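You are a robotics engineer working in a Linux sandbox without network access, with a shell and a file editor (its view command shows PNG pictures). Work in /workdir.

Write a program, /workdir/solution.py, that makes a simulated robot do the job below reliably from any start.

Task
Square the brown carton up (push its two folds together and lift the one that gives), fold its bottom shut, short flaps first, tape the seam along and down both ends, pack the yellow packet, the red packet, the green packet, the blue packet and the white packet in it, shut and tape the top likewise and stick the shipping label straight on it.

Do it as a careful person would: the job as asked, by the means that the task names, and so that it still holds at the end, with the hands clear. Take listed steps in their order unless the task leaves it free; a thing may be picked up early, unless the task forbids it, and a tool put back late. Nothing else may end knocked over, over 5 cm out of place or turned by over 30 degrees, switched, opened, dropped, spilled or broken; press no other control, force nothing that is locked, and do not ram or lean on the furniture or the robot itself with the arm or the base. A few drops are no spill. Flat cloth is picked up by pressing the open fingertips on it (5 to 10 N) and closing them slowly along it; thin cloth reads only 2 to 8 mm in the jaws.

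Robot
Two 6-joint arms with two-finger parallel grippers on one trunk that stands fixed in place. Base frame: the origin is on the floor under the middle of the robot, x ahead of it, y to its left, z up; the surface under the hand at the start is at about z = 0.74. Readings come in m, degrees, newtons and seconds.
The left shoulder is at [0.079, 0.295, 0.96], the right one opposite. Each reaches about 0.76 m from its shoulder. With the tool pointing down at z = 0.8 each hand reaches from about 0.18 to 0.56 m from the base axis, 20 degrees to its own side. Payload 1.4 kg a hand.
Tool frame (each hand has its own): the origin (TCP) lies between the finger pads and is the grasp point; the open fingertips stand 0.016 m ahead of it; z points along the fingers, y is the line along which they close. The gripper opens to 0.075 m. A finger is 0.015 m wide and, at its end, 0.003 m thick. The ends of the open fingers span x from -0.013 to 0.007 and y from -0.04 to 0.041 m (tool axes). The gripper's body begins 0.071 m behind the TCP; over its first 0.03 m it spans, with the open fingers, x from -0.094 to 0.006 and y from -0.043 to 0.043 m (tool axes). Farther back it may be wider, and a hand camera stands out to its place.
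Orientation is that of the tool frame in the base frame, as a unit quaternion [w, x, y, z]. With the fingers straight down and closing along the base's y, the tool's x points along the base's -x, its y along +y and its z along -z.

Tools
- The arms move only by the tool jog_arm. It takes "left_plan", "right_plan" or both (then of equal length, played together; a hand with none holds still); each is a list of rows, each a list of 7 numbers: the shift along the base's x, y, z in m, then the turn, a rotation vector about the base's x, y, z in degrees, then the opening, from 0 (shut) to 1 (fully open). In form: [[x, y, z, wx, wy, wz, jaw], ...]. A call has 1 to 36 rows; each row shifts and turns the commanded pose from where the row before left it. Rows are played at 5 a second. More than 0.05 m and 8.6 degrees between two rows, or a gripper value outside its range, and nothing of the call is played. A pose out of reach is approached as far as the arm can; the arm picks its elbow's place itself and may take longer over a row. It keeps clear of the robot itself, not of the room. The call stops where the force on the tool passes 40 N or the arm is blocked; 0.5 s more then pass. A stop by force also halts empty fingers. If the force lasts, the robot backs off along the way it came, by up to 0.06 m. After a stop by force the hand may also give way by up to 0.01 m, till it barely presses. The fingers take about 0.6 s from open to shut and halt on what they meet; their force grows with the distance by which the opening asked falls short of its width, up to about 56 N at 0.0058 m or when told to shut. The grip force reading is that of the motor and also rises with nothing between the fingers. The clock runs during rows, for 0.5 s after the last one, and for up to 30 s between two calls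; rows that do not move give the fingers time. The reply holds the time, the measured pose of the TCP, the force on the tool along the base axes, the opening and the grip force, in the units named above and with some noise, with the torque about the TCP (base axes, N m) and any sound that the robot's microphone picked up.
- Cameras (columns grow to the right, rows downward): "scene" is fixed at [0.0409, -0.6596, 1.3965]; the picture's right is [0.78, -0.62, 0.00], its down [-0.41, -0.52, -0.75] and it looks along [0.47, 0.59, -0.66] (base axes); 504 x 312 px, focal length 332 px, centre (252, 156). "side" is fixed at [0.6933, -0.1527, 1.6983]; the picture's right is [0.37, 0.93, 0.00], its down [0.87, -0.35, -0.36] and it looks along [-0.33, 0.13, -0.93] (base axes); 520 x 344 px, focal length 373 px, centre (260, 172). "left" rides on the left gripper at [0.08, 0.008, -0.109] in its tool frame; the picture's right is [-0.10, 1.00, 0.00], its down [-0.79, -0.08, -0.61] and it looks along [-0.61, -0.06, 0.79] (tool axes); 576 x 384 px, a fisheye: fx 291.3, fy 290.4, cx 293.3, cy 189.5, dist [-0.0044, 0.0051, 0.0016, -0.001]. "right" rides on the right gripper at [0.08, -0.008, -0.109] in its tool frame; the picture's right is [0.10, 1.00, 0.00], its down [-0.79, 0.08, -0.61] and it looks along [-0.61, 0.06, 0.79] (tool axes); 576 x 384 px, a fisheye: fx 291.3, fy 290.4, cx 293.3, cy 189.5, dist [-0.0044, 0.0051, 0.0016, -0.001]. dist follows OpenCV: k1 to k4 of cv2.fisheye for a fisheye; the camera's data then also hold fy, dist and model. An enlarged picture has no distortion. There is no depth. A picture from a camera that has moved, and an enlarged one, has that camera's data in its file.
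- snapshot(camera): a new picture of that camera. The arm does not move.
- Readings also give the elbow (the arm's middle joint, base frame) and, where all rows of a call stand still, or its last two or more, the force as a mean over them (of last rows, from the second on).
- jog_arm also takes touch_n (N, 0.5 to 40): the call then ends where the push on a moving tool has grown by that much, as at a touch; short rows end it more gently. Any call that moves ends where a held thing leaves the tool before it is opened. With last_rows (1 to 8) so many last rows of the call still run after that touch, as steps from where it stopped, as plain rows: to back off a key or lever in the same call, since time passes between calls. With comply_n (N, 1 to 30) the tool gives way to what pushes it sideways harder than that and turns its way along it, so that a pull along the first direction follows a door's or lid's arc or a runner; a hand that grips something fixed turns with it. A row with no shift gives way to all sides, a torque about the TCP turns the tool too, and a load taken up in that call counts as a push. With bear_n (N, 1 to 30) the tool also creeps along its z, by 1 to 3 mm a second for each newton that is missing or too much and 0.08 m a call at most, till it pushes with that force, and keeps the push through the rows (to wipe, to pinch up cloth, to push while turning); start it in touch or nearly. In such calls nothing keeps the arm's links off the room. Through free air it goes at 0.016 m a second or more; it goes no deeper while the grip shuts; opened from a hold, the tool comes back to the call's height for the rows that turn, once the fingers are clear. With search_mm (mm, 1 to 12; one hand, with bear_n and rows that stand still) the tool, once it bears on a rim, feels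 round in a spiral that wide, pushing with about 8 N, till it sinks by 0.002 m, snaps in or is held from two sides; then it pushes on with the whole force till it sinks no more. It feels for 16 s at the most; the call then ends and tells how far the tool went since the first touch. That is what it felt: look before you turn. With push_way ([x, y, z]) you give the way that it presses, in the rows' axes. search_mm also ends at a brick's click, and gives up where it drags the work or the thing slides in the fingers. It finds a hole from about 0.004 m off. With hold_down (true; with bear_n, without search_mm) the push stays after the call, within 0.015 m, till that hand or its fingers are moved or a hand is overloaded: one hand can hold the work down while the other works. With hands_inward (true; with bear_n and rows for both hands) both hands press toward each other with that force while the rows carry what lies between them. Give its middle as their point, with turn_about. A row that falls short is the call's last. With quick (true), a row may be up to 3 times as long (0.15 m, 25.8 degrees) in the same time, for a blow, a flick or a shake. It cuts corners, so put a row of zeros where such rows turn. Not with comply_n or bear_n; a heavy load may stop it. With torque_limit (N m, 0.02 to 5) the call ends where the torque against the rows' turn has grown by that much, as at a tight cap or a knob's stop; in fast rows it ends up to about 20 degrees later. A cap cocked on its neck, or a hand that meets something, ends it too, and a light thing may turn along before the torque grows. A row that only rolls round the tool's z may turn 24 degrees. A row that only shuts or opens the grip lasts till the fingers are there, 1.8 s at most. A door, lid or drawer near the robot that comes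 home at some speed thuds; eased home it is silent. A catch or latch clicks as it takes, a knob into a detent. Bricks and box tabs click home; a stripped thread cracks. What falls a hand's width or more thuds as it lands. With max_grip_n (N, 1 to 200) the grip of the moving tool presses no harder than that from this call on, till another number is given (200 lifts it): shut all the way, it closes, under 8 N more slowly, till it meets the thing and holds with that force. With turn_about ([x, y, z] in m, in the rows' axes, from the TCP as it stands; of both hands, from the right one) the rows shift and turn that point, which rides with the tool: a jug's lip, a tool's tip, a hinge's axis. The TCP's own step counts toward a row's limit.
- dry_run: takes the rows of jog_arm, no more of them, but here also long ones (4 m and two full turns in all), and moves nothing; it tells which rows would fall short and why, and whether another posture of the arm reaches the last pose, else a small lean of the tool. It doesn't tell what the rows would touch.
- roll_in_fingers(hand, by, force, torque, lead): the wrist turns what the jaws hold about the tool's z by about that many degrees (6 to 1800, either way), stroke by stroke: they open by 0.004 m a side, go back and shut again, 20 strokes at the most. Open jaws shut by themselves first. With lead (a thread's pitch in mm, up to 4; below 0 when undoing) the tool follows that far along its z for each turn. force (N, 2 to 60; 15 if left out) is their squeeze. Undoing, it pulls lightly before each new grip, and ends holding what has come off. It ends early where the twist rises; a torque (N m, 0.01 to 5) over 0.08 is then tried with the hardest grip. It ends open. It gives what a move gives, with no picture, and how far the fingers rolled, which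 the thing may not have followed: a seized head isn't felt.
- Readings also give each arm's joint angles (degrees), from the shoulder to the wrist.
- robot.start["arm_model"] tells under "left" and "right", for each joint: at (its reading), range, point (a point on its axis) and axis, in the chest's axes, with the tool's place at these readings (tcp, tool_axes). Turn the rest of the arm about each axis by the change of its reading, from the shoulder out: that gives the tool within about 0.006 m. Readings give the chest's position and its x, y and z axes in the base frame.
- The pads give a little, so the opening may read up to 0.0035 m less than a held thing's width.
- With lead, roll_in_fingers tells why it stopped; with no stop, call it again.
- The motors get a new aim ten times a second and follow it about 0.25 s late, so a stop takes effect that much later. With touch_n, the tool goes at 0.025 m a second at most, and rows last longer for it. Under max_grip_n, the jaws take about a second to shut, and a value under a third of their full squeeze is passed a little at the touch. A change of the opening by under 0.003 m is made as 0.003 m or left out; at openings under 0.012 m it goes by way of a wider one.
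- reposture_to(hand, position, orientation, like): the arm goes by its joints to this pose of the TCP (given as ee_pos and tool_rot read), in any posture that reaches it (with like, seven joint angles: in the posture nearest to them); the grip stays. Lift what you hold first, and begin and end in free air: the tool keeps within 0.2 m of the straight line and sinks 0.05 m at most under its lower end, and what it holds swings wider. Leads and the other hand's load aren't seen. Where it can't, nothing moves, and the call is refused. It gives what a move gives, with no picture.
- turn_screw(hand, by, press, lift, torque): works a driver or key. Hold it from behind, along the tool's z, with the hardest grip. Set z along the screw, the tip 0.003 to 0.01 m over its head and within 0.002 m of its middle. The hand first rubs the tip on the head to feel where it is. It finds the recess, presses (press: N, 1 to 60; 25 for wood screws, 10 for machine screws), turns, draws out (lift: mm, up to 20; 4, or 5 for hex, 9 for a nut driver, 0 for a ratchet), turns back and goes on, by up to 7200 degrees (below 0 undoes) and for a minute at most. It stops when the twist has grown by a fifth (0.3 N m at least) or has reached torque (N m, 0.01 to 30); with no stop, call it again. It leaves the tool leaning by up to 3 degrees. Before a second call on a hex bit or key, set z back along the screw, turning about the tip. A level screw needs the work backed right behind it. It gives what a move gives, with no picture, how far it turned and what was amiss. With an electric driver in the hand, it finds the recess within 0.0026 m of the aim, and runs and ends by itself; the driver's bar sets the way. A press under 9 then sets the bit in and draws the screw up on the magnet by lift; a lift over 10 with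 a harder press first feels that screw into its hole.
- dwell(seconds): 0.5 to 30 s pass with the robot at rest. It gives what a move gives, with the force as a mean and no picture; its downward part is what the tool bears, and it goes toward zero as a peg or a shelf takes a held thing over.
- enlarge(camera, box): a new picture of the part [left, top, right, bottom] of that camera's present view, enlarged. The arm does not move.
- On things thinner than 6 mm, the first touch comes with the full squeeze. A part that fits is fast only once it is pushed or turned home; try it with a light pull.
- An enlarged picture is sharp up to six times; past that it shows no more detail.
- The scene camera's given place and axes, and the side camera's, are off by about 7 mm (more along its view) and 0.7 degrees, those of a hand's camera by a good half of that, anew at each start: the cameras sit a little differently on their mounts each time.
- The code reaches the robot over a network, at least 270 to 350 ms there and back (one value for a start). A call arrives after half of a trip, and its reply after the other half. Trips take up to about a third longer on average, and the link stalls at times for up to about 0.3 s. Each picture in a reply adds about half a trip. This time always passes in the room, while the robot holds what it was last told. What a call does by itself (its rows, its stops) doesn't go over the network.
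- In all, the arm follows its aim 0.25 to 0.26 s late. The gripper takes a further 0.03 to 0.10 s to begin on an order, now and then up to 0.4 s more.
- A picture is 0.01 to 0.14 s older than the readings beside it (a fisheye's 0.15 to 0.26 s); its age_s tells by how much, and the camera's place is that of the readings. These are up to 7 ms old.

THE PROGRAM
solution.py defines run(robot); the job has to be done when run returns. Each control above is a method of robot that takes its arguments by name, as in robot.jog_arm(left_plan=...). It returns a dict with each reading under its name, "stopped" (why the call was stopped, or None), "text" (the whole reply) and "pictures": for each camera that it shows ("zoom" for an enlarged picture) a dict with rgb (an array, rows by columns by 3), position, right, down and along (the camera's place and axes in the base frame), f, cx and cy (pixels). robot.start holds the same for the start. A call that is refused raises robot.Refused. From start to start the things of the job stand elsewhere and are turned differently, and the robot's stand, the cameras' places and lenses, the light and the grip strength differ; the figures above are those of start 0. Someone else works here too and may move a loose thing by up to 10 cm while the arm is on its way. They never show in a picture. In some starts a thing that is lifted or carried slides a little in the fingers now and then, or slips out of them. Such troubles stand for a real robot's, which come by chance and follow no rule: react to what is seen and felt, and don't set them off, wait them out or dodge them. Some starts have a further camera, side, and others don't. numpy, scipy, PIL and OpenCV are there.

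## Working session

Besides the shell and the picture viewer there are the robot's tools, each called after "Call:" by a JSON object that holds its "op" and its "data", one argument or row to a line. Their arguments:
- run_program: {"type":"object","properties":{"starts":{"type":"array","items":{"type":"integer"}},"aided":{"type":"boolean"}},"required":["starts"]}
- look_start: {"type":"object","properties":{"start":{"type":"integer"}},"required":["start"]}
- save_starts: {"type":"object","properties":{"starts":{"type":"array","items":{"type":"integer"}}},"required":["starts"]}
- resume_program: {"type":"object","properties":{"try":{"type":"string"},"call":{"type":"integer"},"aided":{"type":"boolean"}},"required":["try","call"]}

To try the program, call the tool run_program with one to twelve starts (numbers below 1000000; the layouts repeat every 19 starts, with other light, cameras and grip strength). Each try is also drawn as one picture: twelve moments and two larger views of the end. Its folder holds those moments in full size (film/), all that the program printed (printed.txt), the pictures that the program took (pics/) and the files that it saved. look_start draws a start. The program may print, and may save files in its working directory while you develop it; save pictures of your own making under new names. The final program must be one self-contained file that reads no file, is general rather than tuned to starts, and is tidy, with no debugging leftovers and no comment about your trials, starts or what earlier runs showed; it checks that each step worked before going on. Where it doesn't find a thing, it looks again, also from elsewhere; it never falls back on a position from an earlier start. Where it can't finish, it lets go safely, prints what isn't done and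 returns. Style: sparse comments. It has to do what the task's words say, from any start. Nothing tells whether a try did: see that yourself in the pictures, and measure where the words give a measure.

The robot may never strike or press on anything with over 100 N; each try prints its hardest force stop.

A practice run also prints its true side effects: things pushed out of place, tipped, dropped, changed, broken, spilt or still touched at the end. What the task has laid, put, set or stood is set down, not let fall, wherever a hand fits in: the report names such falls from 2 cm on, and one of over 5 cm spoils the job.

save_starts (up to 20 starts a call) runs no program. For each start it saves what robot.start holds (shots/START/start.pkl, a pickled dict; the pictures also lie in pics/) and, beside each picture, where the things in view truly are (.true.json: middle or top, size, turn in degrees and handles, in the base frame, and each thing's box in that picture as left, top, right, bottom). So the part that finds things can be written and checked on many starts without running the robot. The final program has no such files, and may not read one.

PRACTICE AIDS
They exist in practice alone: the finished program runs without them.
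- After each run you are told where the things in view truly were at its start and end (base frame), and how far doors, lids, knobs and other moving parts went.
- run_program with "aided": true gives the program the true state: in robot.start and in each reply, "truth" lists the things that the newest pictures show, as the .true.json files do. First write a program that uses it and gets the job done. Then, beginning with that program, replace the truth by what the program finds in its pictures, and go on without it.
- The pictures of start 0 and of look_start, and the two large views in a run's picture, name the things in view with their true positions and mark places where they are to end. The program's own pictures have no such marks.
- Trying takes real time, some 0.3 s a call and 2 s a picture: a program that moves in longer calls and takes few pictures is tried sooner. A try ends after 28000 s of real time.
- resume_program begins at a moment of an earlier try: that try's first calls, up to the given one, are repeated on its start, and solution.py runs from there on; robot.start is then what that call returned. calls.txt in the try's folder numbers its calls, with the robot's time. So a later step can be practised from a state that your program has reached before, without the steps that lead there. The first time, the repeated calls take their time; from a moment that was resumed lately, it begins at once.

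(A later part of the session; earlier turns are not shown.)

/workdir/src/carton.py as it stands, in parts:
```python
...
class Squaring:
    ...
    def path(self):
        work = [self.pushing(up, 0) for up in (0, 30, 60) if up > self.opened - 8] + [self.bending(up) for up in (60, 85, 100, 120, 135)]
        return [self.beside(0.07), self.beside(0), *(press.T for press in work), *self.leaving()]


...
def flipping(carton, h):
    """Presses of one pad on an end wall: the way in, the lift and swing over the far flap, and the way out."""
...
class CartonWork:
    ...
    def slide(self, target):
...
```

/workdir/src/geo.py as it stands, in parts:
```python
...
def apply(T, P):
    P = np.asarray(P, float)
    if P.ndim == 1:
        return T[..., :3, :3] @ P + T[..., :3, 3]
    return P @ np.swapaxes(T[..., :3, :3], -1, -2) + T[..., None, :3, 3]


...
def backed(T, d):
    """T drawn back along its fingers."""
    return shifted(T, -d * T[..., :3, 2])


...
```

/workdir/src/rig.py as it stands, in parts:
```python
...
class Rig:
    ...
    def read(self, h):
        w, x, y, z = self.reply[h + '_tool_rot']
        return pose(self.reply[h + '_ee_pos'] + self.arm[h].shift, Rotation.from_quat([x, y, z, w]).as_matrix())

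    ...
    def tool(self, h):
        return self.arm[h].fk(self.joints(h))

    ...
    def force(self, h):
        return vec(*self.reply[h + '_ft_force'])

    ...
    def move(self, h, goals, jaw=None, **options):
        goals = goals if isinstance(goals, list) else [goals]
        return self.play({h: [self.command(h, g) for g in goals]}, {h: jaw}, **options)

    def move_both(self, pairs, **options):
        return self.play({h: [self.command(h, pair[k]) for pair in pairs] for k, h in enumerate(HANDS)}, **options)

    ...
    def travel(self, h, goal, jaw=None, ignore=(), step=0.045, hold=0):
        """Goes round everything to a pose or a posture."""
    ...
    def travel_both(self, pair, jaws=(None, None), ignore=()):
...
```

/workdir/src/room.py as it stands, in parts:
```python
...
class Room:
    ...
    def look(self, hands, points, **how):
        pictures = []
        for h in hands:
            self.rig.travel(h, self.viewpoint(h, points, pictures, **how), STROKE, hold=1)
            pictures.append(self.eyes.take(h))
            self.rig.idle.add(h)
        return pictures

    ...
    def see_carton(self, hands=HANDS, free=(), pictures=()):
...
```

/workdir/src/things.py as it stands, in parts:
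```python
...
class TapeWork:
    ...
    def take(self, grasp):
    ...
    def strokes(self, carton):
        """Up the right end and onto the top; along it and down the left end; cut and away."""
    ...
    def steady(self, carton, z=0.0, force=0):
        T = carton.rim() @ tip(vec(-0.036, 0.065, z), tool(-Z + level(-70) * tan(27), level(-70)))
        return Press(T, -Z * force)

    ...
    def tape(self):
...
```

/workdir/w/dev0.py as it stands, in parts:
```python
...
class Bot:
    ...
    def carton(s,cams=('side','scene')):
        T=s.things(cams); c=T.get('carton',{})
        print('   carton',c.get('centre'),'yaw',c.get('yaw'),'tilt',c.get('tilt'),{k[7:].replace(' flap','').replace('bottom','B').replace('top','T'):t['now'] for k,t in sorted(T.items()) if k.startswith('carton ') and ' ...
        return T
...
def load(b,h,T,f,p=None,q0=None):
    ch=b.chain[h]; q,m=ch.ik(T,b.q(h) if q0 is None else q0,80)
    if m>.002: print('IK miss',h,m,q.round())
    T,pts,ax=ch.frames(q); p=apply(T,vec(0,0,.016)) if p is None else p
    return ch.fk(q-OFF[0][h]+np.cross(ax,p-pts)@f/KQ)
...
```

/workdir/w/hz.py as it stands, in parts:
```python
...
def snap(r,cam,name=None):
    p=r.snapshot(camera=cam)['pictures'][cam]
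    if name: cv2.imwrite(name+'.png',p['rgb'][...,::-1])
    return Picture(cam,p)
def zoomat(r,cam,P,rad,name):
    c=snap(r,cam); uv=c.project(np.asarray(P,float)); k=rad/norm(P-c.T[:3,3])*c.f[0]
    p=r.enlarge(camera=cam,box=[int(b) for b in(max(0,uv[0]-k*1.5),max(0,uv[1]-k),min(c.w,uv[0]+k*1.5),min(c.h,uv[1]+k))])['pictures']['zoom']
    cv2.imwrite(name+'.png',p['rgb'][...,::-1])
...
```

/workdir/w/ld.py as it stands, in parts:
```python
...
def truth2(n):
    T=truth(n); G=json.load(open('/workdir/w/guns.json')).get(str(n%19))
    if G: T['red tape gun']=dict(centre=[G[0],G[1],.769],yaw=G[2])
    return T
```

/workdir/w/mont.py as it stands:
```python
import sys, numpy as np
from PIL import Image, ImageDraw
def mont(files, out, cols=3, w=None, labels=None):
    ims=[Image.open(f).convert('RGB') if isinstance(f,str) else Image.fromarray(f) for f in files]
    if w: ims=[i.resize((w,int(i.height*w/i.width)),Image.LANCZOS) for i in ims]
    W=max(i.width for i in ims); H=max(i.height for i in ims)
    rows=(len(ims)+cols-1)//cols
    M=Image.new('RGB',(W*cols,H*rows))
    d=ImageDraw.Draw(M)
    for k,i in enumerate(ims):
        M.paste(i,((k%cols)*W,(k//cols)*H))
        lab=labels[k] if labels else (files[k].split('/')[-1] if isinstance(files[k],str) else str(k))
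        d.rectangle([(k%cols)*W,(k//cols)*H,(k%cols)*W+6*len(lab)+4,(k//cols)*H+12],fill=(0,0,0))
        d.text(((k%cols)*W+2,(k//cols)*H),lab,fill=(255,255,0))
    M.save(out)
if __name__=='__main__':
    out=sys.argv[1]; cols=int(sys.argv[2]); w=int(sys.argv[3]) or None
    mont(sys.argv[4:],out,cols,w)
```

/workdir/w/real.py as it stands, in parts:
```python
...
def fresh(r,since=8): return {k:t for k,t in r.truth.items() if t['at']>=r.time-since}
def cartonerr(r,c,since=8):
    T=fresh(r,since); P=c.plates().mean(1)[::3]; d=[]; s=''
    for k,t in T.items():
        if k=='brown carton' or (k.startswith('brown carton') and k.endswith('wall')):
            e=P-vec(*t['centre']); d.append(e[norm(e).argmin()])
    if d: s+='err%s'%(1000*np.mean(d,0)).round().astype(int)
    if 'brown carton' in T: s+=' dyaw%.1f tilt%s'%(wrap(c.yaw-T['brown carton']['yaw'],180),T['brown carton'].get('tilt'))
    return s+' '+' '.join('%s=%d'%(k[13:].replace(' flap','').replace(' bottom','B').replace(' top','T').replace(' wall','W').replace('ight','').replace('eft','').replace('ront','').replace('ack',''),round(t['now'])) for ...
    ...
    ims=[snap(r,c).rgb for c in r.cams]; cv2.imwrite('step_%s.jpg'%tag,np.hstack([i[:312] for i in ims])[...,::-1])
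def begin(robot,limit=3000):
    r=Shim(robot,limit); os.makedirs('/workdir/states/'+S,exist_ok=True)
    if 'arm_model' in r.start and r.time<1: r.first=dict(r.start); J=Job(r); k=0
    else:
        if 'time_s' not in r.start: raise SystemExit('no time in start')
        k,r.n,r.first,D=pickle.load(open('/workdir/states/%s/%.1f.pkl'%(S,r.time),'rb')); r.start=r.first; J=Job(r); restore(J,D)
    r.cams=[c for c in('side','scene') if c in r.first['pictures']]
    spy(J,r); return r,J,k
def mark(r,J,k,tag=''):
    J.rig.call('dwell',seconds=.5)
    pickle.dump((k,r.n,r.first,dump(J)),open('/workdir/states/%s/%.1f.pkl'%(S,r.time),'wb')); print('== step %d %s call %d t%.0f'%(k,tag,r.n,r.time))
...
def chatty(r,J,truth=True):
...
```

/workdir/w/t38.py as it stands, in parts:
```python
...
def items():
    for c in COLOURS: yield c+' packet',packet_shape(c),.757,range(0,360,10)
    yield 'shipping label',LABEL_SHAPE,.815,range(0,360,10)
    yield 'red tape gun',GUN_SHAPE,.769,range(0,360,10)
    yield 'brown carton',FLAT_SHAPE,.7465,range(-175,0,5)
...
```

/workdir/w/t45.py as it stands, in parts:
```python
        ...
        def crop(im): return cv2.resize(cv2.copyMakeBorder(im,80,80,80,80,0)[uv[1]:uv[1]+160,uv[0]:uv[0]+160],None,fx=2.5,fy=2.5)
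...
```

View /workdir/runs/081_start5/m.jpg

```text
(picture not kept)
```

```bash
cd /workdir/runs/081_start5; ls pics | wc -l; grep -n -E 'snapshot' calls.txt | sed -n 1,3p; ls pics | grep -E 'right|left' | sed -n 1,60p | tr '\n' ' '; ls film; sed -n 1,200p ../../src/sight.py
```

```text
152
3:3 6.5 s snapshot
5:5 10.6 s snapshot
7:7 16.9 s snapshot
181_left.json 181_left.png 183_right.json 183_right.png 201_left.json 201_left.png 212_left.json 212_left.png 215_right.json 215_right.png 220_right.json 220_right.png 246_left.json 246_left.png 248_right.json 248_right.png 263_left.json 263_left.png 265_right.json 265_right.png 278_left.json 278_left.png 281_right.json 281_right.png 283_left.json 283_left.png 285_right.json 285_right.png 297_left.json 297_left.png 299_right.json 299_right.png 312_left.json 312_left.png 314_right.json 314_right.png 327_left.json 327_left.png 329_right.json 329_right.png 342_left.json 342_left.png 344_right.json 344_right.png 355_left.json 355_left.png 357_right.json 357_right.png 366_left.json 366_left.png 368_right.json 368_right.png 376_left.json 376_left.png 378_right.json 378_right.png 387_left.json 387_left.png 389_right.json 389_right.png 00_0s.png
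01_43s.png
02_73s.png
03_138s.png
04_201s.png
05_290s.png
06_371s.png
07_501s.png
08_663s.png
09_832s.png
10_863s.png
11_889s.png
from shapes import *

# ---------------------------------------------------------------- finding things

TINTS = {'card': (57, 15, 0.28, 1.5), 'red': (3, 24, 0.5, 3), 'yellow': (80, 10, 0.55, 3), 'green': (135, 35, 0.32, 3),
         'blue': (-138, 35, 0.3, 3), 'disc': (61, 9, 0.42, 0.88), 'tape': (64, 12, 0.68, 3),
         'orange': (48, 28, 0.17, 3), 'handle': (2, 20, 0.28, 3)}


def ramp(value, middle, width):
    return np.clip((value - middle) / width + 0.5, 0, 1)


class Colours:
    """How well each pixel of a picture goes with each kind of surface, from 0 to 1."""

    def __init__(self, picture):
        rgb = (picture.rgb + np.float32(4)) / np.float32(picture.grey)
        a, b = np.log(rgb[..., 0] / rgb[..., 1]), np.log(rgb[..., 1] / rgb[..., 2])
        self.hue, self.strength, self.light = np.degrees(np.arctan2(b, a)), np.hypot(a, b), rgb.mean(-1)
        plain = np.float32((self.strength < 0.09) & (self.light > 0.45) & (self.light < 1.25) & ~picture.hidden)
        wide = [cv2.blur(cv2.blur(m, (41, 41)), (41, 41)) for m in (plain * self.light, plain)]
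        self.above_table = self.light * (wide[1] + 0.02) / (wide[0] + 0.02)

    def share(self, kind):
        if kind in TINTS:
            hue, span, least, most = TINTS[kind]
            return (ramp(-np.abs(wrap(self.hue - hue)), -span, 6) * ramp(self.strength, least, 0.12)
                    * ramp(-self.strength, -most, 0.1) * ramp(self.light, 0.16, 0.06))
        if kind == 'table':
            return ramp(-self.strength, -0.13, 0.06) * ramp(self.light, 0.45, 0.1) * ramp(-self.light, -1.35, 0.15)
        if kind == 'white':
            return ramp(self.above_table, 1.2, 0.12) * ramp(-self.strength, -0.4, 0.15)
        if kind == 'paper':
            return cv2.morphologyEx(self.share('white'), cv2.MORPH_CLOSE, np.ones((5, 5)))
        if kind == 'feeder':
            dark = ramp(-self.light, -0.8, 0.2) * ramp(-self.strength, -0.3, 0.1)
            return cv2.morphologyEx(np.maximum(dark, self.share('white')), cv2.MORPH_CLOSE, np.ones((5, 5)))
        if kind == 'roll':
            return np.minimum((self.share('tape') + self.share('orange')) / 2 + self.share('handle'), 1)
        colour, face = kind.split()
        parts = [colour, 'disc', 'red' if colour in ('yellow', 'white') else 'white']
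        own = np.minimum(sum(map(self.share, parts)), 1)
        return cv2.morphologyEx(own, cv2.MORPH_CLOSE, np.ones((3, 3) if face == 'top' else (7, 7)))


def evidence(picture, kind):
    if picture.colours is None:
        picture.colours = Colours(picture)
    return np.float32(2 * picture.colours.share(kind) - 1) * ~picture.hidden


def paint(mask, picture, polygons, corner=0):
    uv = np.clip(picture.project(np.vstack(polygons)) - corner, -3000, 3000)
    for part in np.split(np.rint(uv * 16).astype(np.int32), np.cumsum([len(p) for p in polygons[:-1]], dtype=int)):
        cv2.fillPoly(mask, [part], 1, shift=4)
    return mask


class Window:
    """The part of a picture round a shape; polygons that are given as unknown speak neither for nor against it."""

    def __init__(self, picture, shape, reach, unknown):
        points = np.vstack([p for _, polygons in shape for p in polygons])
        uv, border = picture.project(points), 12 + 300 * reach / norm(points - picture.T[:3, 3]).min()
        self.picture = picture
        self.lo = np.clip(uv.min(0) - border, 0, (picture.w - 1, picture.h - 1)).astype(int)
        hi = np.clip(uv.max(0) + border, self.lo + 1, (picture.w, picture.h)).astype(int)
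        part = np.s_[self.lo[1]:hi[1], self.lo[0]:hi[0]]
        self.known = np.float32(~picture.hidden[part])
        if unknown:
            self.known *= 1 - paint(np.zeros_like(self.known), picture, unknown, self.lo)
        self.maps = [evidence(picture, kind)[part] * self.known for kind, _ in shape]

    def masks(self, shape):
        return [paint(np.zeros_like(self.known), self.picture, polygons, self.lo) for _, polygons in shape]

    def score(self, shape):
        return sum(np.vdot(mask, m) for mask, m in zip(self.masks(shape), self.maps))

    def tally(self, shape):
        """For each layer: evidence and pixels along the inside of its outline, and along the outside."""
        out = []
        for mask, m in zip(self.masks(shape), self.maps):
            outside = cv2.dilate(mask, np.ones((13, 13))) - cv2.dilate(mask, np.ones((3, 3)))
            inside = cv2.erode(mask, np.ones((3, 3))) - cv2.erode(mask, np.ones((13, 13)))
            out.append([np.vdot(zone, values) for zone in (inside, outside) for values in (m, self.known)])
        return np.array(out)


def fit(pictures, shape_at, start, steps, unknown=()):
    """The numbers near start for which shape_at(numbers) fits the pictures best, and how well (-1 to 1)."""
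    start, steps = np.array(start, float), np.array(steps, float)
    windows = [Window(p, shape_at(start), 3 * steps[0], unknown) for p in pictures]
    x = np.zeros(len(start))

    def cost(x):
        shape = shape_at(start + x * steps)
        return 3 * x @ x - sum(w.score(shape) for w in windows)

    for size in (1, -0.3):
        simplex = x + size * np.vstack([0 * x, np.eye(len(x))])
        x = minimize(cost, x, method='Nelder-Mead',
                     options=dict(initial_simplex=simplex, xatol=0.03, fatol=1e9, maxfev=50 * len(x))).x
    tally = sum(w.tally(shape_at(start + x * steps)) for w in windows)
    inside, outside = tally[:, 0] / (tally[:, 1] + 30), tally[:, 2] / (tally[:, 3] + 30)
    return start + x * steps, float(np.mean(inside - outside) / 2)


SEARCH_CORNER, SEARCH_SHAPE, SEARCH_RES = vec(0.06, -0.82, 0), (220, 332), 0.004


def fused(pictures, kind, z):
    """The evidence of all pictures, laid on the level at height z."""
    total, count = np.zeros(SEARCH_SHAPE, np.float32), np.full(SEARCH_SHAPE, 0.3, np.float32)
    for p in pictures:
        flat, seen = p.from_above(evidence(p, kind), SEARCH_CORNER + Z * z, SEARCH_SHAPE, SEARCH_RES)
        cells = SEARCH_CORNER[:2] + np.moveaxis(np.indices(SEARCH_SHAPE), 0, -1) * SEARCH_RES
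        weight = seen * np.clip(2 - 0.8 * norm(cells - p.T[:2, 3]) / max(p.T[2, 3] - z, 0.01), 0, 1)
        total += flat * weight
        count += weight
    return total / count


def search(pictures, shape, z, yaws, count, allowed):
    """The likeliest (x, y, yaw) of a shape whose origin is at height z, anywhere on the table."""
    half = int(max(norm(np.vstack(polygons)[:, :2]).max() for _, polygons in shape) / SEARCH_RES) + 5
    maps, scores = [fused(pictures, kind, z + polygons[0][:, 2].mean()) for kind, polygons in shape], []
    for yaw in yaws:
        scores.append(0)
        for (_, polygons), m in zip(moved(shape, placed(0, 0, 0, yaw)), maps):
            mask = np.zeros((2 * half + 1,) * 2, np.float32)
            for p in polygons:
                cv2.fillPoly(mask, [np.rint((p[:, 1::-1] / SEARCH_RES + half) * 16).astype(np.int32)], 1, shift=4)
            ring = cv2.dilate(mask, np.ones((7, 7))) - mask
            scores[-1] += cv2.filter2D(m, -1, mask / mask.sum() - 0.5 * ring / ring.sum(), borderType=cv2.BORDER_CONSTANT)
    cells = SEARCH_CORNER[:2, None, None] + np.indices(SEARCH_SHAPE) * SEARCH_RES
    scores, found = np.where(allowed(*cells), scores, -9), []
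    for _ in range(count):
        k, r, c = np.unravel_index(scores.argmax(), scores.shape)
        found.append(vec(*SEARCH_CORNER[:2] + vec(r, c) * SEARCH_RES, yaws[k]))
        scores[:, max(r - 10, 0):r + 10, max(c - 10, 0):c + 10] = -9
    return found


def best_views(pictures, shape, count):
    points = np.vstack([polygons[0] for _, polygons in shape])
    worth = [np.mean(p.shows(points) * (p.T[2, 3] - points[:, 2]) / norm(points - p.T[:3, 3]) ** 2) for p in pictures]
    return [pictures[k] for k in np.argsort(worth)[::-1][:count] if worth[k] > 0.2 * max(worth)]
```

```bash
cd /workdir; cat > solution.py <<'E'
import sys; sys.path.insert(0,'/workdir/w')
import real
from real import *
def run(robot):
    r,J,k=real.begin(robot); real.chatty(r,J,False); rig=J.rig; room=J.room
    c=room.carton
    pts=apply(c.rim(),np.array([(.124,w,z) for w in(-.04,.04) for z in(0,-.07)]))
    for p in room.look(['right'],pts,rise=(20,45)): cv2.imwrite('rend.jpg',p.rgb[...,::-1])
    J.carton.slide(replace(c,x=.42,y=-.17,yaw=-75)); carton=room.see_carton(); real.mark(r,J,7)
    way_in, swing, way_out = (list(zip(*part)) for part in zip(*(flipping(carton, h) for h in HANDS)))
    rig.travel_both([press.T for press in way_in[0]], (STROKE, STROKE))
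    rig.move_both(way_in[1:], step=0.012)
    rig.move_both(swing[:1], step=0.006, turn=3, hold=1)
    def st(n):
        zoomat(r,'scene',vec(.43,-.17,.88),.17,'z%02d'%n); snap(r,'side'); snap(r,'left','l%02d'%n); snap(r,'right','r%02d'%n)
        print('      ',[(k[13:],t['centre'],t.get('tilt')) for k,t in fresh(r,3).items() if k in('brown carton','brown carton back wall','brown carton left wall')])
    st(0)
    for i in range(1,len(swing),3):
        rig.move_both(swing[i:i+3], step=0.012, turn=4); st(i)
E
```

```text
(no output)
```

Call:
{"op": "resume_program", "data": {
  "try": "081_start5",
  "call": 211,
  "aided": true
}}

```text
start 5: the program crashed; ended at 565 s after 0 calls; force stops 0; side effects: none; picture: runs/082_start5/film.png
truly, at the start (base frame, m): brown carton middle [0.415, -0.193, 0.742], turned -93.0 degrees; yellow packet middle [0.315, 0.009, 0.757], turned 111.0 degrees; brown carton inside top [0.371, -0.191, 0.828], turned -93.0 degrees; red packet middle [0.354, 0.14, 0.757], turned 165.0 degrees; green packet middle [0.471, 0.009, 0.757], turned 63.0 degrees; blue packet middle [0.453, 0.129, 0.757], turned -85.0 degrees; white packet middle [0.639, -0.169, 0.757], turned -111.0 degrees; shipping label middle [0.706, 0.071, 0.815], turned -119.0 degrees; brown carton left bottom flap middle [0.327, -0.153, 0.749], turned to 0.0 degrees (shut 90.0, open 0.0); brown carton front bottom flap middle [0.321, -0.188, 0.742], turned to 0.0 degrees (shut 90.0, open 0.0); brown carton left wall middle [0.417, -0.158, 0.749], turned to 2.0 degrees (shut 90.0, open 0.0); brown carton back bottom flap middle [0.312, -0.357, 0.752], turned to 0.0 degrees (shut 90.0, open 0.0); brown carton left top flap middle [0.507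, -0.163, 0.749], turned to 0.0 degrees (shut 90.0, open 0.0); brown carton back wall middle [0.405, -0.363, 0.752], turned to 178.0 degrees (shut 90.0, open 0.0); brown carton front top flap middle [0.509, -0.199, 0.742], turned to 0.0 degrees (shut 90.0, open 0.0); brown carton back top flap middle [0.499, -0.368, 0.752], turned to 0.0 degrees (shut 90.0, open 0.0)
truly, at the end (base frame, m): brown carton middle [0.381, -0.259, 0.876], turned -39.0 degrees; yellow packet middle [0.329, 0.051, 0.757], turned 179.0 degrees; brown carton inside top [0.436, -0.192, 0.921], turned -39.0 degrees; red packet middle [0.354, 0.14, 0.757], turned 165.0 degrees; green packet middle [0.554, 0.077, 0.757], turned 41.0 degrees; blue packet middle [0.453, 0.129, 0.757], turned -85.0 degrees; white packet middle [0.347, 0.224, 0.757], turned 0.0 degrees; shipping label middle [0.706, 0.071, 0.815], turned -119.0 degrees; brown carton front bottom flap middle [0.401, -0.234, 0.955], turned to 49.1 degrees (shut 90.0, open 0.0); brown carton back bottom flap middle [0.464, -0.148, 0.953], turned to 53.0 degrees (shut 90.0, open 0.0); brown carton left bottom flap middle [0.373, -0.139, 0.924], turned to 88.9 degrees (shut 90.0, open 0.0); brown carton right bottom flap middle [0.493, -0.241, 0.924], turned to 88.8 degrees (shut 90.0, open 0.0); brown carton left wall middle [0.339, -0.113, 0.876], turned to 91.9 degrees (shut 90.0, open 0.0); brown carton back wall middle [0.486, -0.121, 0.876], turned to 88.1 degrees (shut 90.0, open 0.0); brown carton front top flap middle [0.382, -0.258, 0.783], turned to 1.7 degrees (shut 90.0, open 0.0); brown carton right wall middle [0.528, -0.267, 0.876], turned to 91.9 degrees (shut 90.0, open 0.0)
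truly, parts that move: brown carton left bottom flap turns from 90 (shut) to 0 (open) degrees: 0 at the start, 0 to 112 on the way, 88.9 at the end; brown carton front bottom flap turns from 90 (shut) to 0 (open) degrees: 0 at the start, 0 to 90.3 on the way, 49.1 at the end; brown carton left wall turns from 90 (shut) to 0 (open) degrees: 2 at the start, 2 to 92.1 on the way, 91.9 at the end; brown carton back bottom flap turns from 90 (shut) to 0 (open) degrees: 0 at the start, -4.7 to 90.3 on the way, 53 at the end; brown carton left top flap turns from 90 (shut) to 0 (open) degrees: 0 at the start, 0 to 0 on the way, -0 at the end; brown carton back wall turns from 90 (shut) to 0 (open) degrees: 178 at the start, 87.9 to 178 on the way, 88.1 at the end; brown carton front top flap turns from 90 (shut) to 0 (open) degrees: 0 at the start, 0 to 2.5 on the way, 1.7 at the end; brown carton back top flap turns from 90 (shut) to 0 (open) degrees: 0 at the start, -1.7 to 3.9 on the way, 0.1 at the end
Traceback (most recent call last):
  File "solution.py", line 5, in run
    r,J,k=real.begin(robot); real.chatty(r,J,False); rig=J.rig; room=J.room
          ~~~~~~~~~~^^^^^^^
  File "/workdir/w/real.py", line 55, in begin
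    k,r.n,r.first,D=pickle.load(open('/workdir/states/%s/%.1f.pkl'%(S,r.time),'rb')); r.start=r.first; J=Job(r); restore(J,D)
                                ~~~~^^^^^^^^^^^^^^^^^^^^^^^^^^^^^^^^^^^^^^^^^^^^^^^
FileNotFoundError: [Errno 2] No such file or directory: '/workdir/states/5/564.9.pkl'
```

```bash
cd /workdir; ./lg 082 '==' 120 260; cd $(./last); python3 ../../w/mont.py m.jpg 4 380 rend.jpg z*.png l00.png r00.png l04.png r04.png l07.png r07.png l10.png
```

```text
Traceback (most recent call last):
  File "/workdir/runs/082_start5/../../w/mont.py", line 18, in <module>
    mont(sys.argv[4:],out,cols,w)
    ~~~~^^^^^^^^^^^^^^^^^^^^^^^^^
  File "/workdir/runs/082_start5/../../w/mont.py", line 4, in mont
    ims=[Image.open(f).convert('RGB') if isinstance(f,str) else Image.fromarray(f) for f in files]
         ~~~~~~~~~~^^^
FileNotFoundError: [Errno 2] No such file or directory: 'rend.jpg'
```

View /workdir/runs/082_start5/m.jpg

```text
The path /workdir/runs/082_start5/m.jpg does not exist. Please provide a valid path.
```

```bash
cd /workdir; sed -n '138,143p;179,212p' runs/081_start5/calls.txt | cut -c1-100 | tr '\n' ';'; echo;  sed -n '138,143p;179,212p' runs/082_start5/calls.txt | cut -c1-100 | tr '\n' ';'; ls states/5; cd runs/082_start5; python3 ../../w/mont.py m.jpg 3 500 film/0[6-9]* film/1*
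```

```text
138 349.1 s snapshot;139 349.6 s snapshot;140 351.1 s dwell;141 360.7 s jog_arm;142 371.3 s jog_arm;143 376.4 s jog_arm;179 468.1 s snapshot;180 468.6 s snapshot;181 470.1 s dwell;182 475.8 s jog_arm;183 476.1 s snapshot;184 477.6 s jog_arm;185 479.6 s jog_arm;186 481.9 s jog_arm;187 483.5 s jog_arm;188 490.4 s jog_arm;189 493.3 s jog_arm;190 501.4 s jog_arm;191 502.6 s jog_arm;192 511.7 s jog_arm;193 513.8 s jog_arm;194 521.9 s jog_arm;195 528.1 s jog_arm;196 533.6 s jog_arm;197 539.1 s jog_arm;198 540.9 s jog_arm;199 548.0 s jog_arm;200 549.5 s jog_arm;201 551.4 s jog_arm;202 552.7 s jog_arm;203 555.4 s jog_arm;204 557.1 s jog_arm;205 558.8 s jog_arm;206 559.2 s snapshot;207 562.6 s jog_arm;208 563.0 s snapshot;209 563.7 s snapshot;210 564.2 s snapshot;211 565.7 s dwell;212 572.6 s jog_arm;
138 349.1 s snapshot;139 349.6 s snapshot;140 351.1 s dwell;141 360.7 s jog_arm;142 371.3 s jog_arm;143 376.4 s jog_arm;179 468.1 s snapshot;180 468.6 s snapshot;181 470.1 s dwell;182 475.8 s jog_arm;183 476.1 s snapshot;184 477.6 s jog_arm;185 479.6 s jog_arm;186 481.9 s jog_arm;187 483.5 s jog_arm;188 490.4 s jog_arm;189 493.3 s jog_arm;190 501.4 s jog_arm;191 502.7 s jog_arm;192 512.0 s jog_arm;193 514.1 s jog_arm;194 522.2 s jog_arm;195 528.4 s jog_arm;196 533.9 s jog_arm;197 539.3 s jog_arm;198 541.1 s jog_arm;199 548.2 s jog_arm;200 549.7 s jog_arm;201 551.5 s jog_arm;202 552.8 s jog_arm;203 554.7 s jog_arm;204 556.4 s jog_arm;205 558.1 s jog_arm;206 558.4 s snapshot;207 561.9 s jog_arm;208 562.3 s snapshot;209 563.0 s snapshot;210 563.5 s snapshot;211 564.9 s dwell;117.5.pkl
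140.6.pkl
240.4.pkl
308.6.pkl
351.1.pkl
470.1.pkl
565.7.pkl
749.5.pkl
```

View /workdir/runs/082_start5/m.jpg

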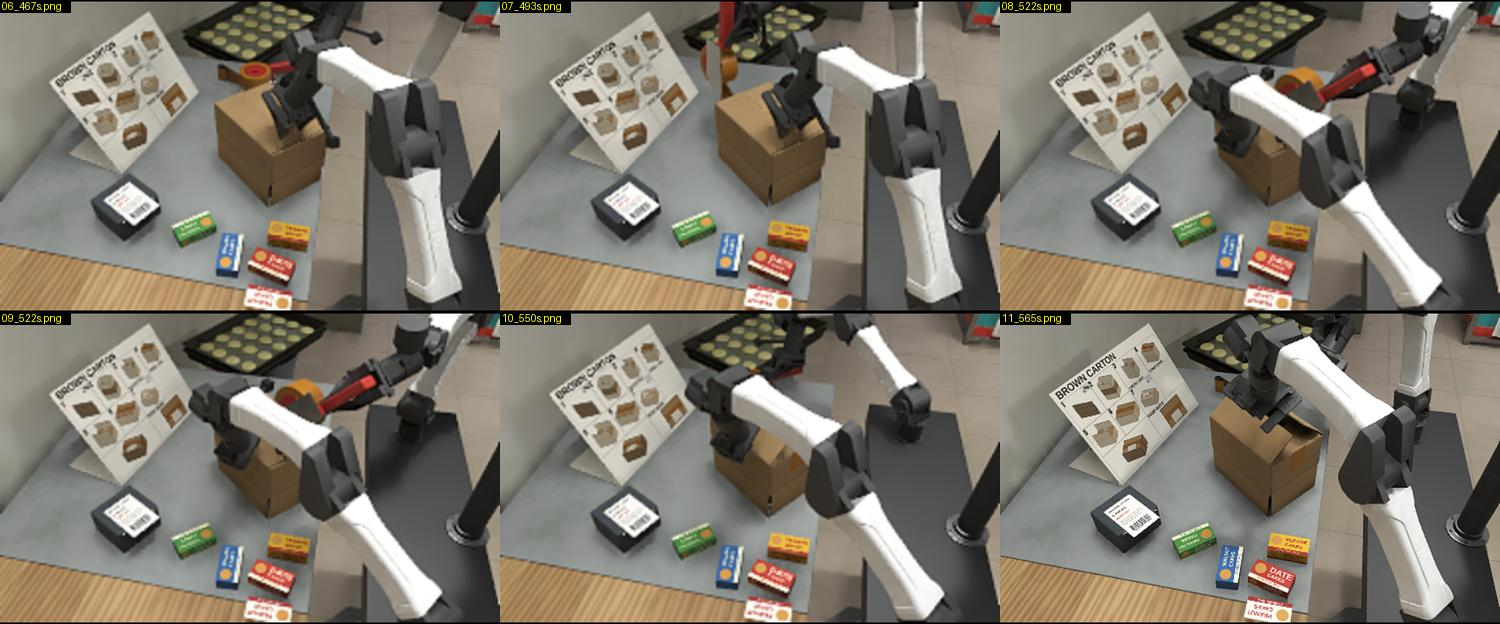

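```bash
cd /workdir; grep -h heard runs/05[3-6]_start0/printed.txt | cut -c1-150; python3 - <<'E'
s=open('w/real.py').read()
s=s.replace("""pickle.load(open('/workdir/states/%s/%.1f.pkl'%(S,r.time),'rb'));""","""pickle.load(open(nearstate(r.time),'rb'));""")
s=s.replace("def begin(","""def nearstate(t):
    f=min(glob.glob('/workdir/states/%s/*.pkl'%S),key=lambda f:abs(float(f.split('/')[-1][:-4])-t)); print('state',f,t); return f
def roller(J,tag=''):
    rig=J.rig; G=inv(J.room.carton.rim())@rig.tool('right')@inv(J.tape.grasp); p=apply(G,ROLLER)*1000; F=rig.force('right')@J.room.carton.rim()[:3,:3]
    print('      roller %s a%.0f w%.0f z%.0f lean%.0f side%.0f yaw%.0f F%s'%(tag,*p,np.degrees(np.arctan2(G[0,0],-G[2,0])),np.degrees(np.arcsin(G[2,2])),np.degrees(np.arcsin(G[0,2])),F.round()))
def begin(""")
open('w/real.py','w').write(s)
E
cat > solution.py <<'E'
import sys; sys.path.insert(0,'/workdir/w')
import real
from real import *
def run(robot):
    r,J,k=real.begin(robot); rig=J.rig; room=J.room; tp=J.tape; carton=room.carton
    tp.take(TAPING)
    start, first, second, cut, away = tp.strokes(carton)
    rig.travel('right', start[0].T); roller(J); snap(r,'left','l00'); snap(r,'right','r00')
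    rig.move('right', start[1:], step=0.012); roller(J); real.mark(r,J,6)
    rows=[(0.136, -0.052, 0, 6), (0.136, -0.035, 0, 6,-1), (0.136, -0.02, 0, 6, -1), (0.136,-.01,0,6,-1),(0.136, 0, 0, 5, -1), (0.134, 0.009, 0, 4,-1),(0.132, 0.018, 0, 2),(0.118, 0.02, 0), (0.116, 0.014, 0, 0, 7),(.09,.014,0,1,7),(.05,.014,0,1,7),(-.01,.014,0,1,7)]
    for i,row in enumerate(rows):
        rig.move('right',tp.roller(carton,*row),step=.008,hold=1); roller(J,str(row)); snap(r,'right','r%02d'%(i+1))
    snap(r,'left','l01'); snap(r,'side'); print(cartonerr(r,carton,2))
    rig.move('left', backed(rig.tool('left'), 0.04)); snap(r,'left','l02'); print(cartonerr(r,carton,.3))
    zoomat(r,'side',apply(carton.rim(),X*.08),.1,'z1')
E
```

```text
(no output)
```

Call:
{"op": "resume_program", "data": {
  "try": "081_start5",
  "call": 181,
  "aided": true
}}

```text
start 5: the program ran to its end; ended at 526 s after 41 calls; force stops 0; side effects: ct gun is still touched; picture: runs/083_start5/film.png
truly, at the start (base frame, m): brown carton middle [0.415, -0.193, 0.742], turned -93.0 degrees; yellow packet middle [0.315, 0.009, 0.757], turned 111.0 degrees; brown carton inside top [0.371, -0.191, 0.828], turned -93.0 degrees; red packet middle [0.354, 0.14, 0.757], turned 165.0 degrees; green packet middle [0.471, 0.009, 0.757], turned 63.0 degrees; blue packet middle [0.453, 0.129, 0.757], turned -85.0 degrees; white packet middle [0.639, -0.169, 0.757], turned -111.0 degrees; shipping label middle [0.706, 0.071, 0.815], turned -119.0 degrees; brown carton left bottom flap middle [0.327, -0.153, 0.749], turned to 0.0 degrees (shut 90.0, open 0.0); brown carton front bottom flap middle [0.321, -0.188, 0.742], turned to 0.0 degrees (shut 90.0, open 0.0); brown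 carton left wall middle [0.417, -0.158, 0.749], turned to 2.0 degrees (shut 90.0, open 0.0); brown carton back bottom flap middle [0.312, -0.357, 0.752], turned to 0.0 degrees (shut 90.0, open 0.0); brown carton left top flap middle [0.507, -0.163, 0.749], turned to 0.0 degrees (shut 90.0, open 0.0); brown carton back wall middle [0.405, -0.363, 0.752], turned to 178.0 degrees (shut 90.0, open 0.0); brown carton front top flap middle [0.509, -0.199, 0.742], turned to 0.0 degrees (shut 90.0, open 0.0); brown carton back top flap middle [0.499, -0.368, 0.752], turned to 0.0 degrees (shut 90.0, open 0.0)
truly, at the end (base frame, m): brown carton middle [0.359, -0.245, 0.876], turned -42.0 degrees; yellow packet middle [0.329, 0.051, 0.757], turned 179.0 degrees; brown carton inside top [0.418, -0.181, 0.921], turned -42.0 degrees; red packet middle [0.354, 0.14, 0.757], turned 165.0 degrees; green packet middle [0.554, 0.077, 0.757], turned 41.0 degrees; blue packet middle [0.453, 0.129, 0.757], turned -85.0 degrees; white packet middle [0.347, 0.224, 0.757], turned 0.0 degrees; shipping label middle [0.706, 0.071, 0.815], turned -119.0 degrees; brown carton left bottom flap middle [0.361, -0.13, 0.923], turned to 90.0 degrees (shut 90.0, open 0.0); red tape gun middle [0.448, -0.207, 1.081], turned 97.0 degrees; brown carton left wall middle [0.33, -0.1, 0.876], turned to 88.0 degrees (shut 90.0, open 0.0); brown carton front bottom flap middle [0.389, -0.213, 0.927], turned to 90.3 degrees (shut 90.0, open 0.0); brown carton back bottom flap middle [0.452, -0.152, 0.927], turned to 90.3 degrees (shut 90.0, open 0.0); brown carton back wall middle [0.481, -0.12, 0.876], turned to 92.0 degrees (shut 90.0, open 0.0); brown carton left top flap middle [0.33, -0.1, 0.786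], turned to -0.0 degrees (shut 90.0, open 0.0); brown carton right bottom flap middle [0.479, -0.235, 0.923], turned to 90.0 degrees (shut 90.0, open 0.0)
truly, parts that move: brown carton left bottom flap turns from 90 (shut) to 0 (open) degrees: 0 at the start, 0 to 112 on the way, 90 at the end; brown carton front bottom flap turns from 90 (shut) to 0 (open) degrees: 0 at the start, 0 to 90.3 on the way, 90.3 at the end; brown carton left wall turns from 90 (shut) to 0 (open) degrees: 2 at the start, 2 to 89.7 on the way, 88 at the end; brown carton back bottom flap turns from 90 (shut) to 0 (open) degrees: 0 at the start, -4.7 to 90.3 on the way, 90.3 at the end; brown carton left top flap turns from 90 (shut) to 0 (open) degrees: 0 at the start, 0 to 0 on the way, -0 at the end; brown carton back wall turns from 90 (shut) to 0 (open) degrees: 178 at the start, 90.3 to 178 on the way, 92 at the end; brown carton front top flap turns from 90 (shut) to 0 (open) degrees: 0 at the start, 0 to 2.5 on the way, 2.5 at the end; brown carton back top flap turns from 90 (shut) to 0 (open) degrees: 0 at the start, -1.7 to 3.9 on the way, -1.7 at the end
```

```bash
cd /workdir; ./lg 083 '.' 120 260; cd $(./last); python3 ../../w/mont.py m.jpg 3 500 r00.png r01.png r05.png r09.png r12.png l00.png l01.png l02.png z1.png
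```

```text
state /workdir/states/5/470.1.pkl 470.1
  #183 see gun True [ 0.51  -0.599] err[2 1 0] dyaw0.9
      roller  a185 w-1 z20 lean-2 side0 yaw-0 F[11.  3. -0.]
      roller  a140 w1 z-52 lean-0 side-0 yaw1 F[ 9.  2. -4.]
== step 6  call 192 t496
   >> 498s ['heard: rip']
      roller (0.136, -0.052, 0, 6) a134 w7 z-51 lean1 side-1 yaw2 F[13.  1. -4.]
      roller (0.136, -0.035, 0, 6, -1) a135 w8 z-33 lean1 side-1 yaw2 F[  6.   0. -10.]
      roller (0.136, -0.02, 0, 6, -1) a135 w8 z-18 lean1 side-1 yaw2 F[ 6.  1. -8.]
      roller (0.136, -0.01, 0, 6, -1) a135 w8 z-7 lean1 side-1 yaw2 F[ 6.  1. -9.]
      roller (0.136, 0, 0, 5, -1) a124 w9 z9 lean-1 side-2 yaw3 F[ 3.  1. -4.]
      roller (0.134, 0.009, 0, 4, -1) a90 w3 z16 lean-7 side-1 yaw4 F[-3.  0. -8.]
      roller (0.132, 0.018, 0, 2) a110 w2 z20 lean-4 side-0 yaw2 F[-0.  1. -9.]
      roller (0.118, 0.02, 0) a112 w-0 z21 lean-1 side0 yaw1 F[ 9.  2. -1.]
   >> 514s ['heard: snap, rip']
      roller (0.116, 0.014, 0, 0, 7) a112 w-2 z10 lean-2 side1 yaw-0 F[6. 1. 5.]
   >> 516s ['heard: rip']
      roller (0.09, 0.014, 0, 1, 7) a87 w-1 z10 lean-1 side0 yaw1 F[7. 2. 5.]
   >> 519s ['heard: rip']
      roller (0.05, 0.014, 0, 1, 7) a46 w-1 z10 lean-1 side1 yaw1 F[6. 2. 5.]
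   >> 522s ['heard: rip, rip']
      roller (-0.01, 0.014, 0, 1, 7) a-13 w-1 z11 lean-1 side0 yaw1 F[ 3. -1.  1.]
err[ 0  0 -1] dyaw1.5 tilt90 bB=90 bW=92 fB=90 lB=90 lW=88 rB=90
err[-2 -3 -1] dyaw1.5 tilt90 bB=90 bW=92 fB=90 lB=90 lW=88 rB=90
```

View /workdir/runs/083_start5/m.jpg

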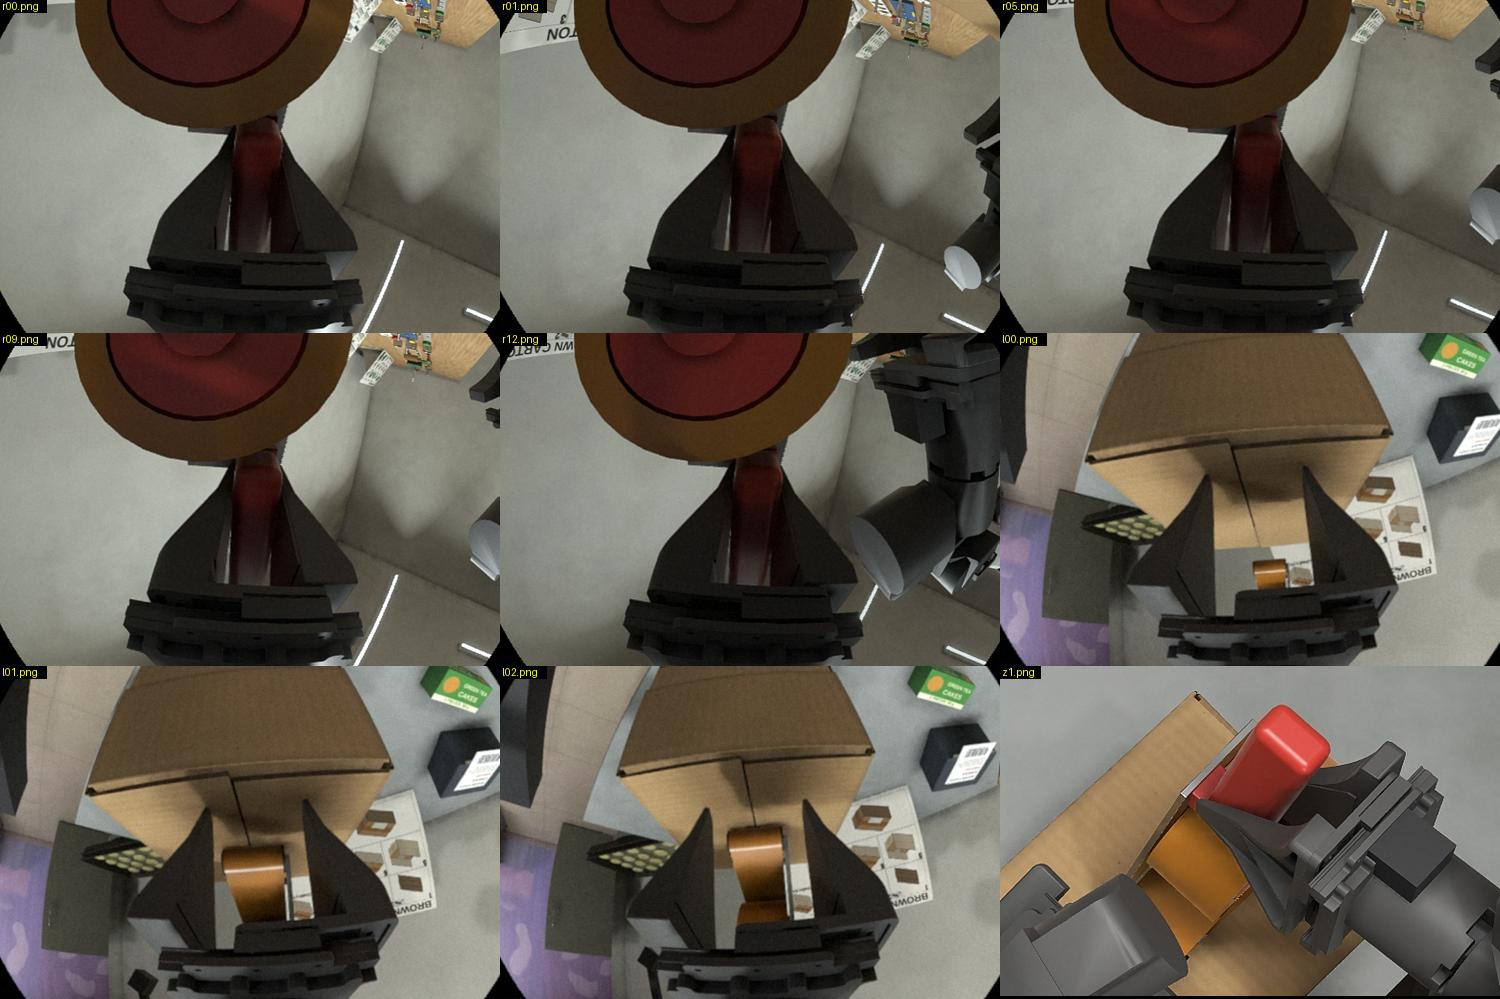

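```bash
cd /workdir/runs/081_start5; ls pics/*side.png | tr '\n' ' ' | sed 's/pics.//g' | cut -c1-400; python3 - <<'E'
from PIL import Image
import glob
fs=sorted(glob.glob('pics/*_side.png'))
sel=[f for f in fs if 245<int(f[5:8])<280][:9]
ims=[Image.open(f).crop((240,90,440,290)).resize((400,400),Image.LANCZOS) for f in sel]
rs=[Image.open(f).resize((400,267)) for f in sorted(glob.glob('pics/*_right.png'))[3:12]]
W=Image.new('RGB',(1600,800+534))
for i,m in enumerate(ims[:8]): W.paste(m,(i%4*400,i//4*400))
for i,m in enumerate(rs[:8]): W.paste(m,(i%4*400,800+i//4*267))
W.save('m.jpg',quality=88)
E
```

```text
177_side.png 179_side.png 216_side.png 249_side.png 255_side.png 257_side.png 259_side.png 261_side.png 270_side.png 272_side.png 274_side.png 276_side.png 289_side.png 291_side.png 293_side.png 295_side.png 304_side.png 306_side.png 308_side.png 310_side.png 319_side.png 321_side.png 323_side.png 325_side.png 333_side.png 335_side.png 338_side.png 340_side.png 345_side.png 390_side.png 398_side.p
```

View /workdir/runs/081_start5/m.jpg

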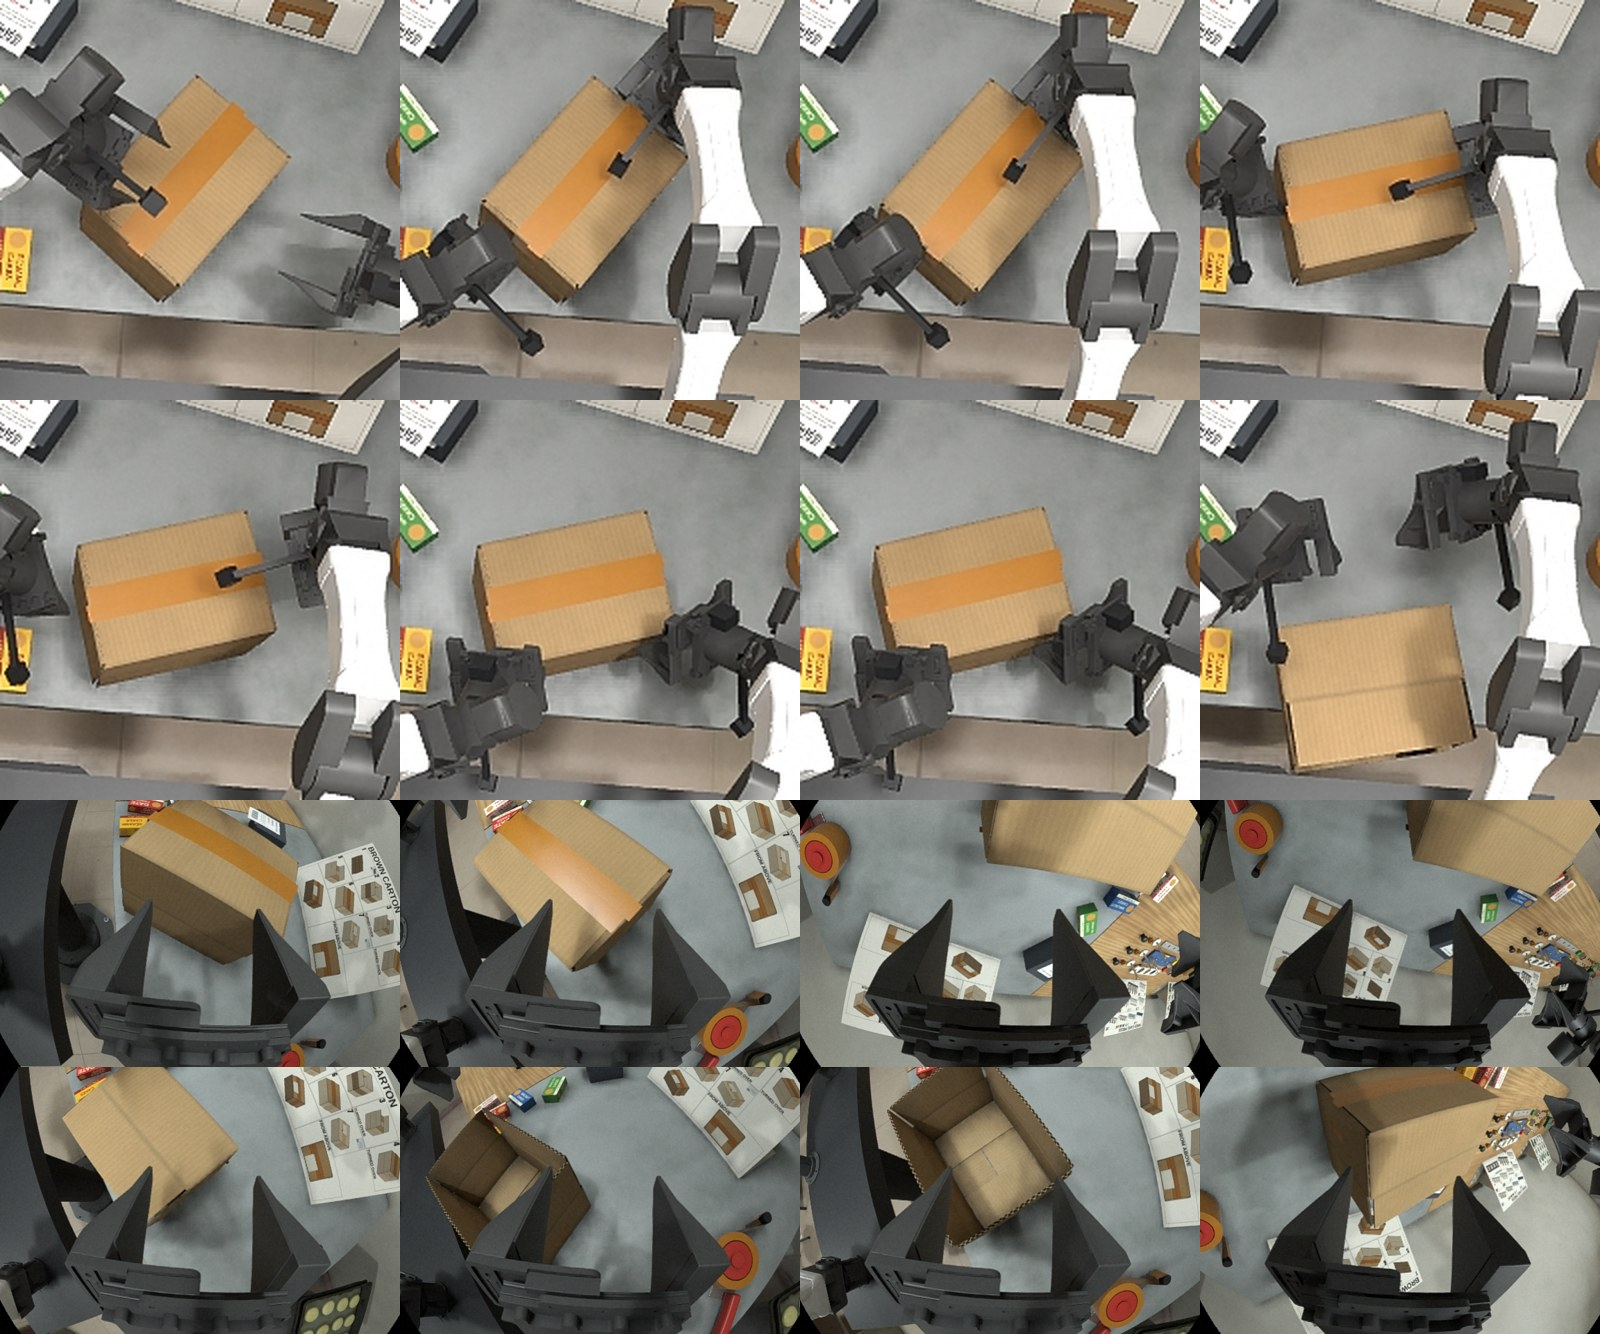

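```bash
cd /workdir; cat > solution.py <<'E'
import sys; sys.path.insert(0,'/workdir/w')
import real
from real import *
def run(robot):
    r,J,k=real.begin(robot); rig=J.rig; room=J.room; tp=J.tape; carton=room.carton
    start, first, second, cut, away = tp.strokes(carton)
    def go(rows,**k):
        for row in rows:
            rig.move('right',tp.roller(carton,*row),step=.008,hold=1,turn=4); roller(J,str(row))
    go([(0.136, -0.056, 0, 8), (0.136, -0.04, 0, 8), (0.136, -0.025, 0, 8), (0.136,-.01,0,8),(0.137, -.01, 0, 0), (0.139, 0.016, 0),(0.118, 0.018, 0), (0.116, 0.013, 0, 0, 7),(.09,.013,0,1,7),(.05,.013,0,1,7),(-.01,.013,0,1,7)])
    rig.move('left', backed(rig.tool('left'), 0.04))
    rig.travel('left', tp.steady(carton, 0.035).T, 0)
    rig.move('left', [tp.steady(carton), tp.steady(carton, 0, 10)], step=0.012, turn=3)
    go([(-.035,.013,12,1,7),(-.06,.013,24,1,7),(-.085,.013,36,1,7),(-.11,.013,48,1,7),(-0.125, 0.012, 48, 1, 3), (-0.142, 0.008, 48), (-0.146, -0.008, 48), (-0.136, -0.01, 48, -5),(-0.136, -0.025, 48, -5,1),(-0.136, -0.04, 48, -5,1),(-0.136, -0.054, 48, -5, 1)])
    go([(-0.136, -0.054, lean, -5) for lean in (42, 36, 30, 24)] + [(-0.15, -0.05, 30), (-0.17, -0.04, 30)])
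    rig.move('right', away, step=0.02, turn=5)
    rig.move('left', [tp.steady(carton), backed(tp.steady(carton).T, 0.05)], step=0.02)
    tp.put(tp.rest); c=room.see_carton()
    for h in HANDS:
        pts=apply(c.rim(),np.array([(.126*SIDE[h],w,z) for w in(-.04,.04) for z in(0,-.07)]))
        for p in room.look([h],pts,rise=(20,50)): cv2.imwrite(h+'end.jpg',p.rgb[...,::-1])
    real.mark(r,J,7)
E
```

```text
(no output)
```

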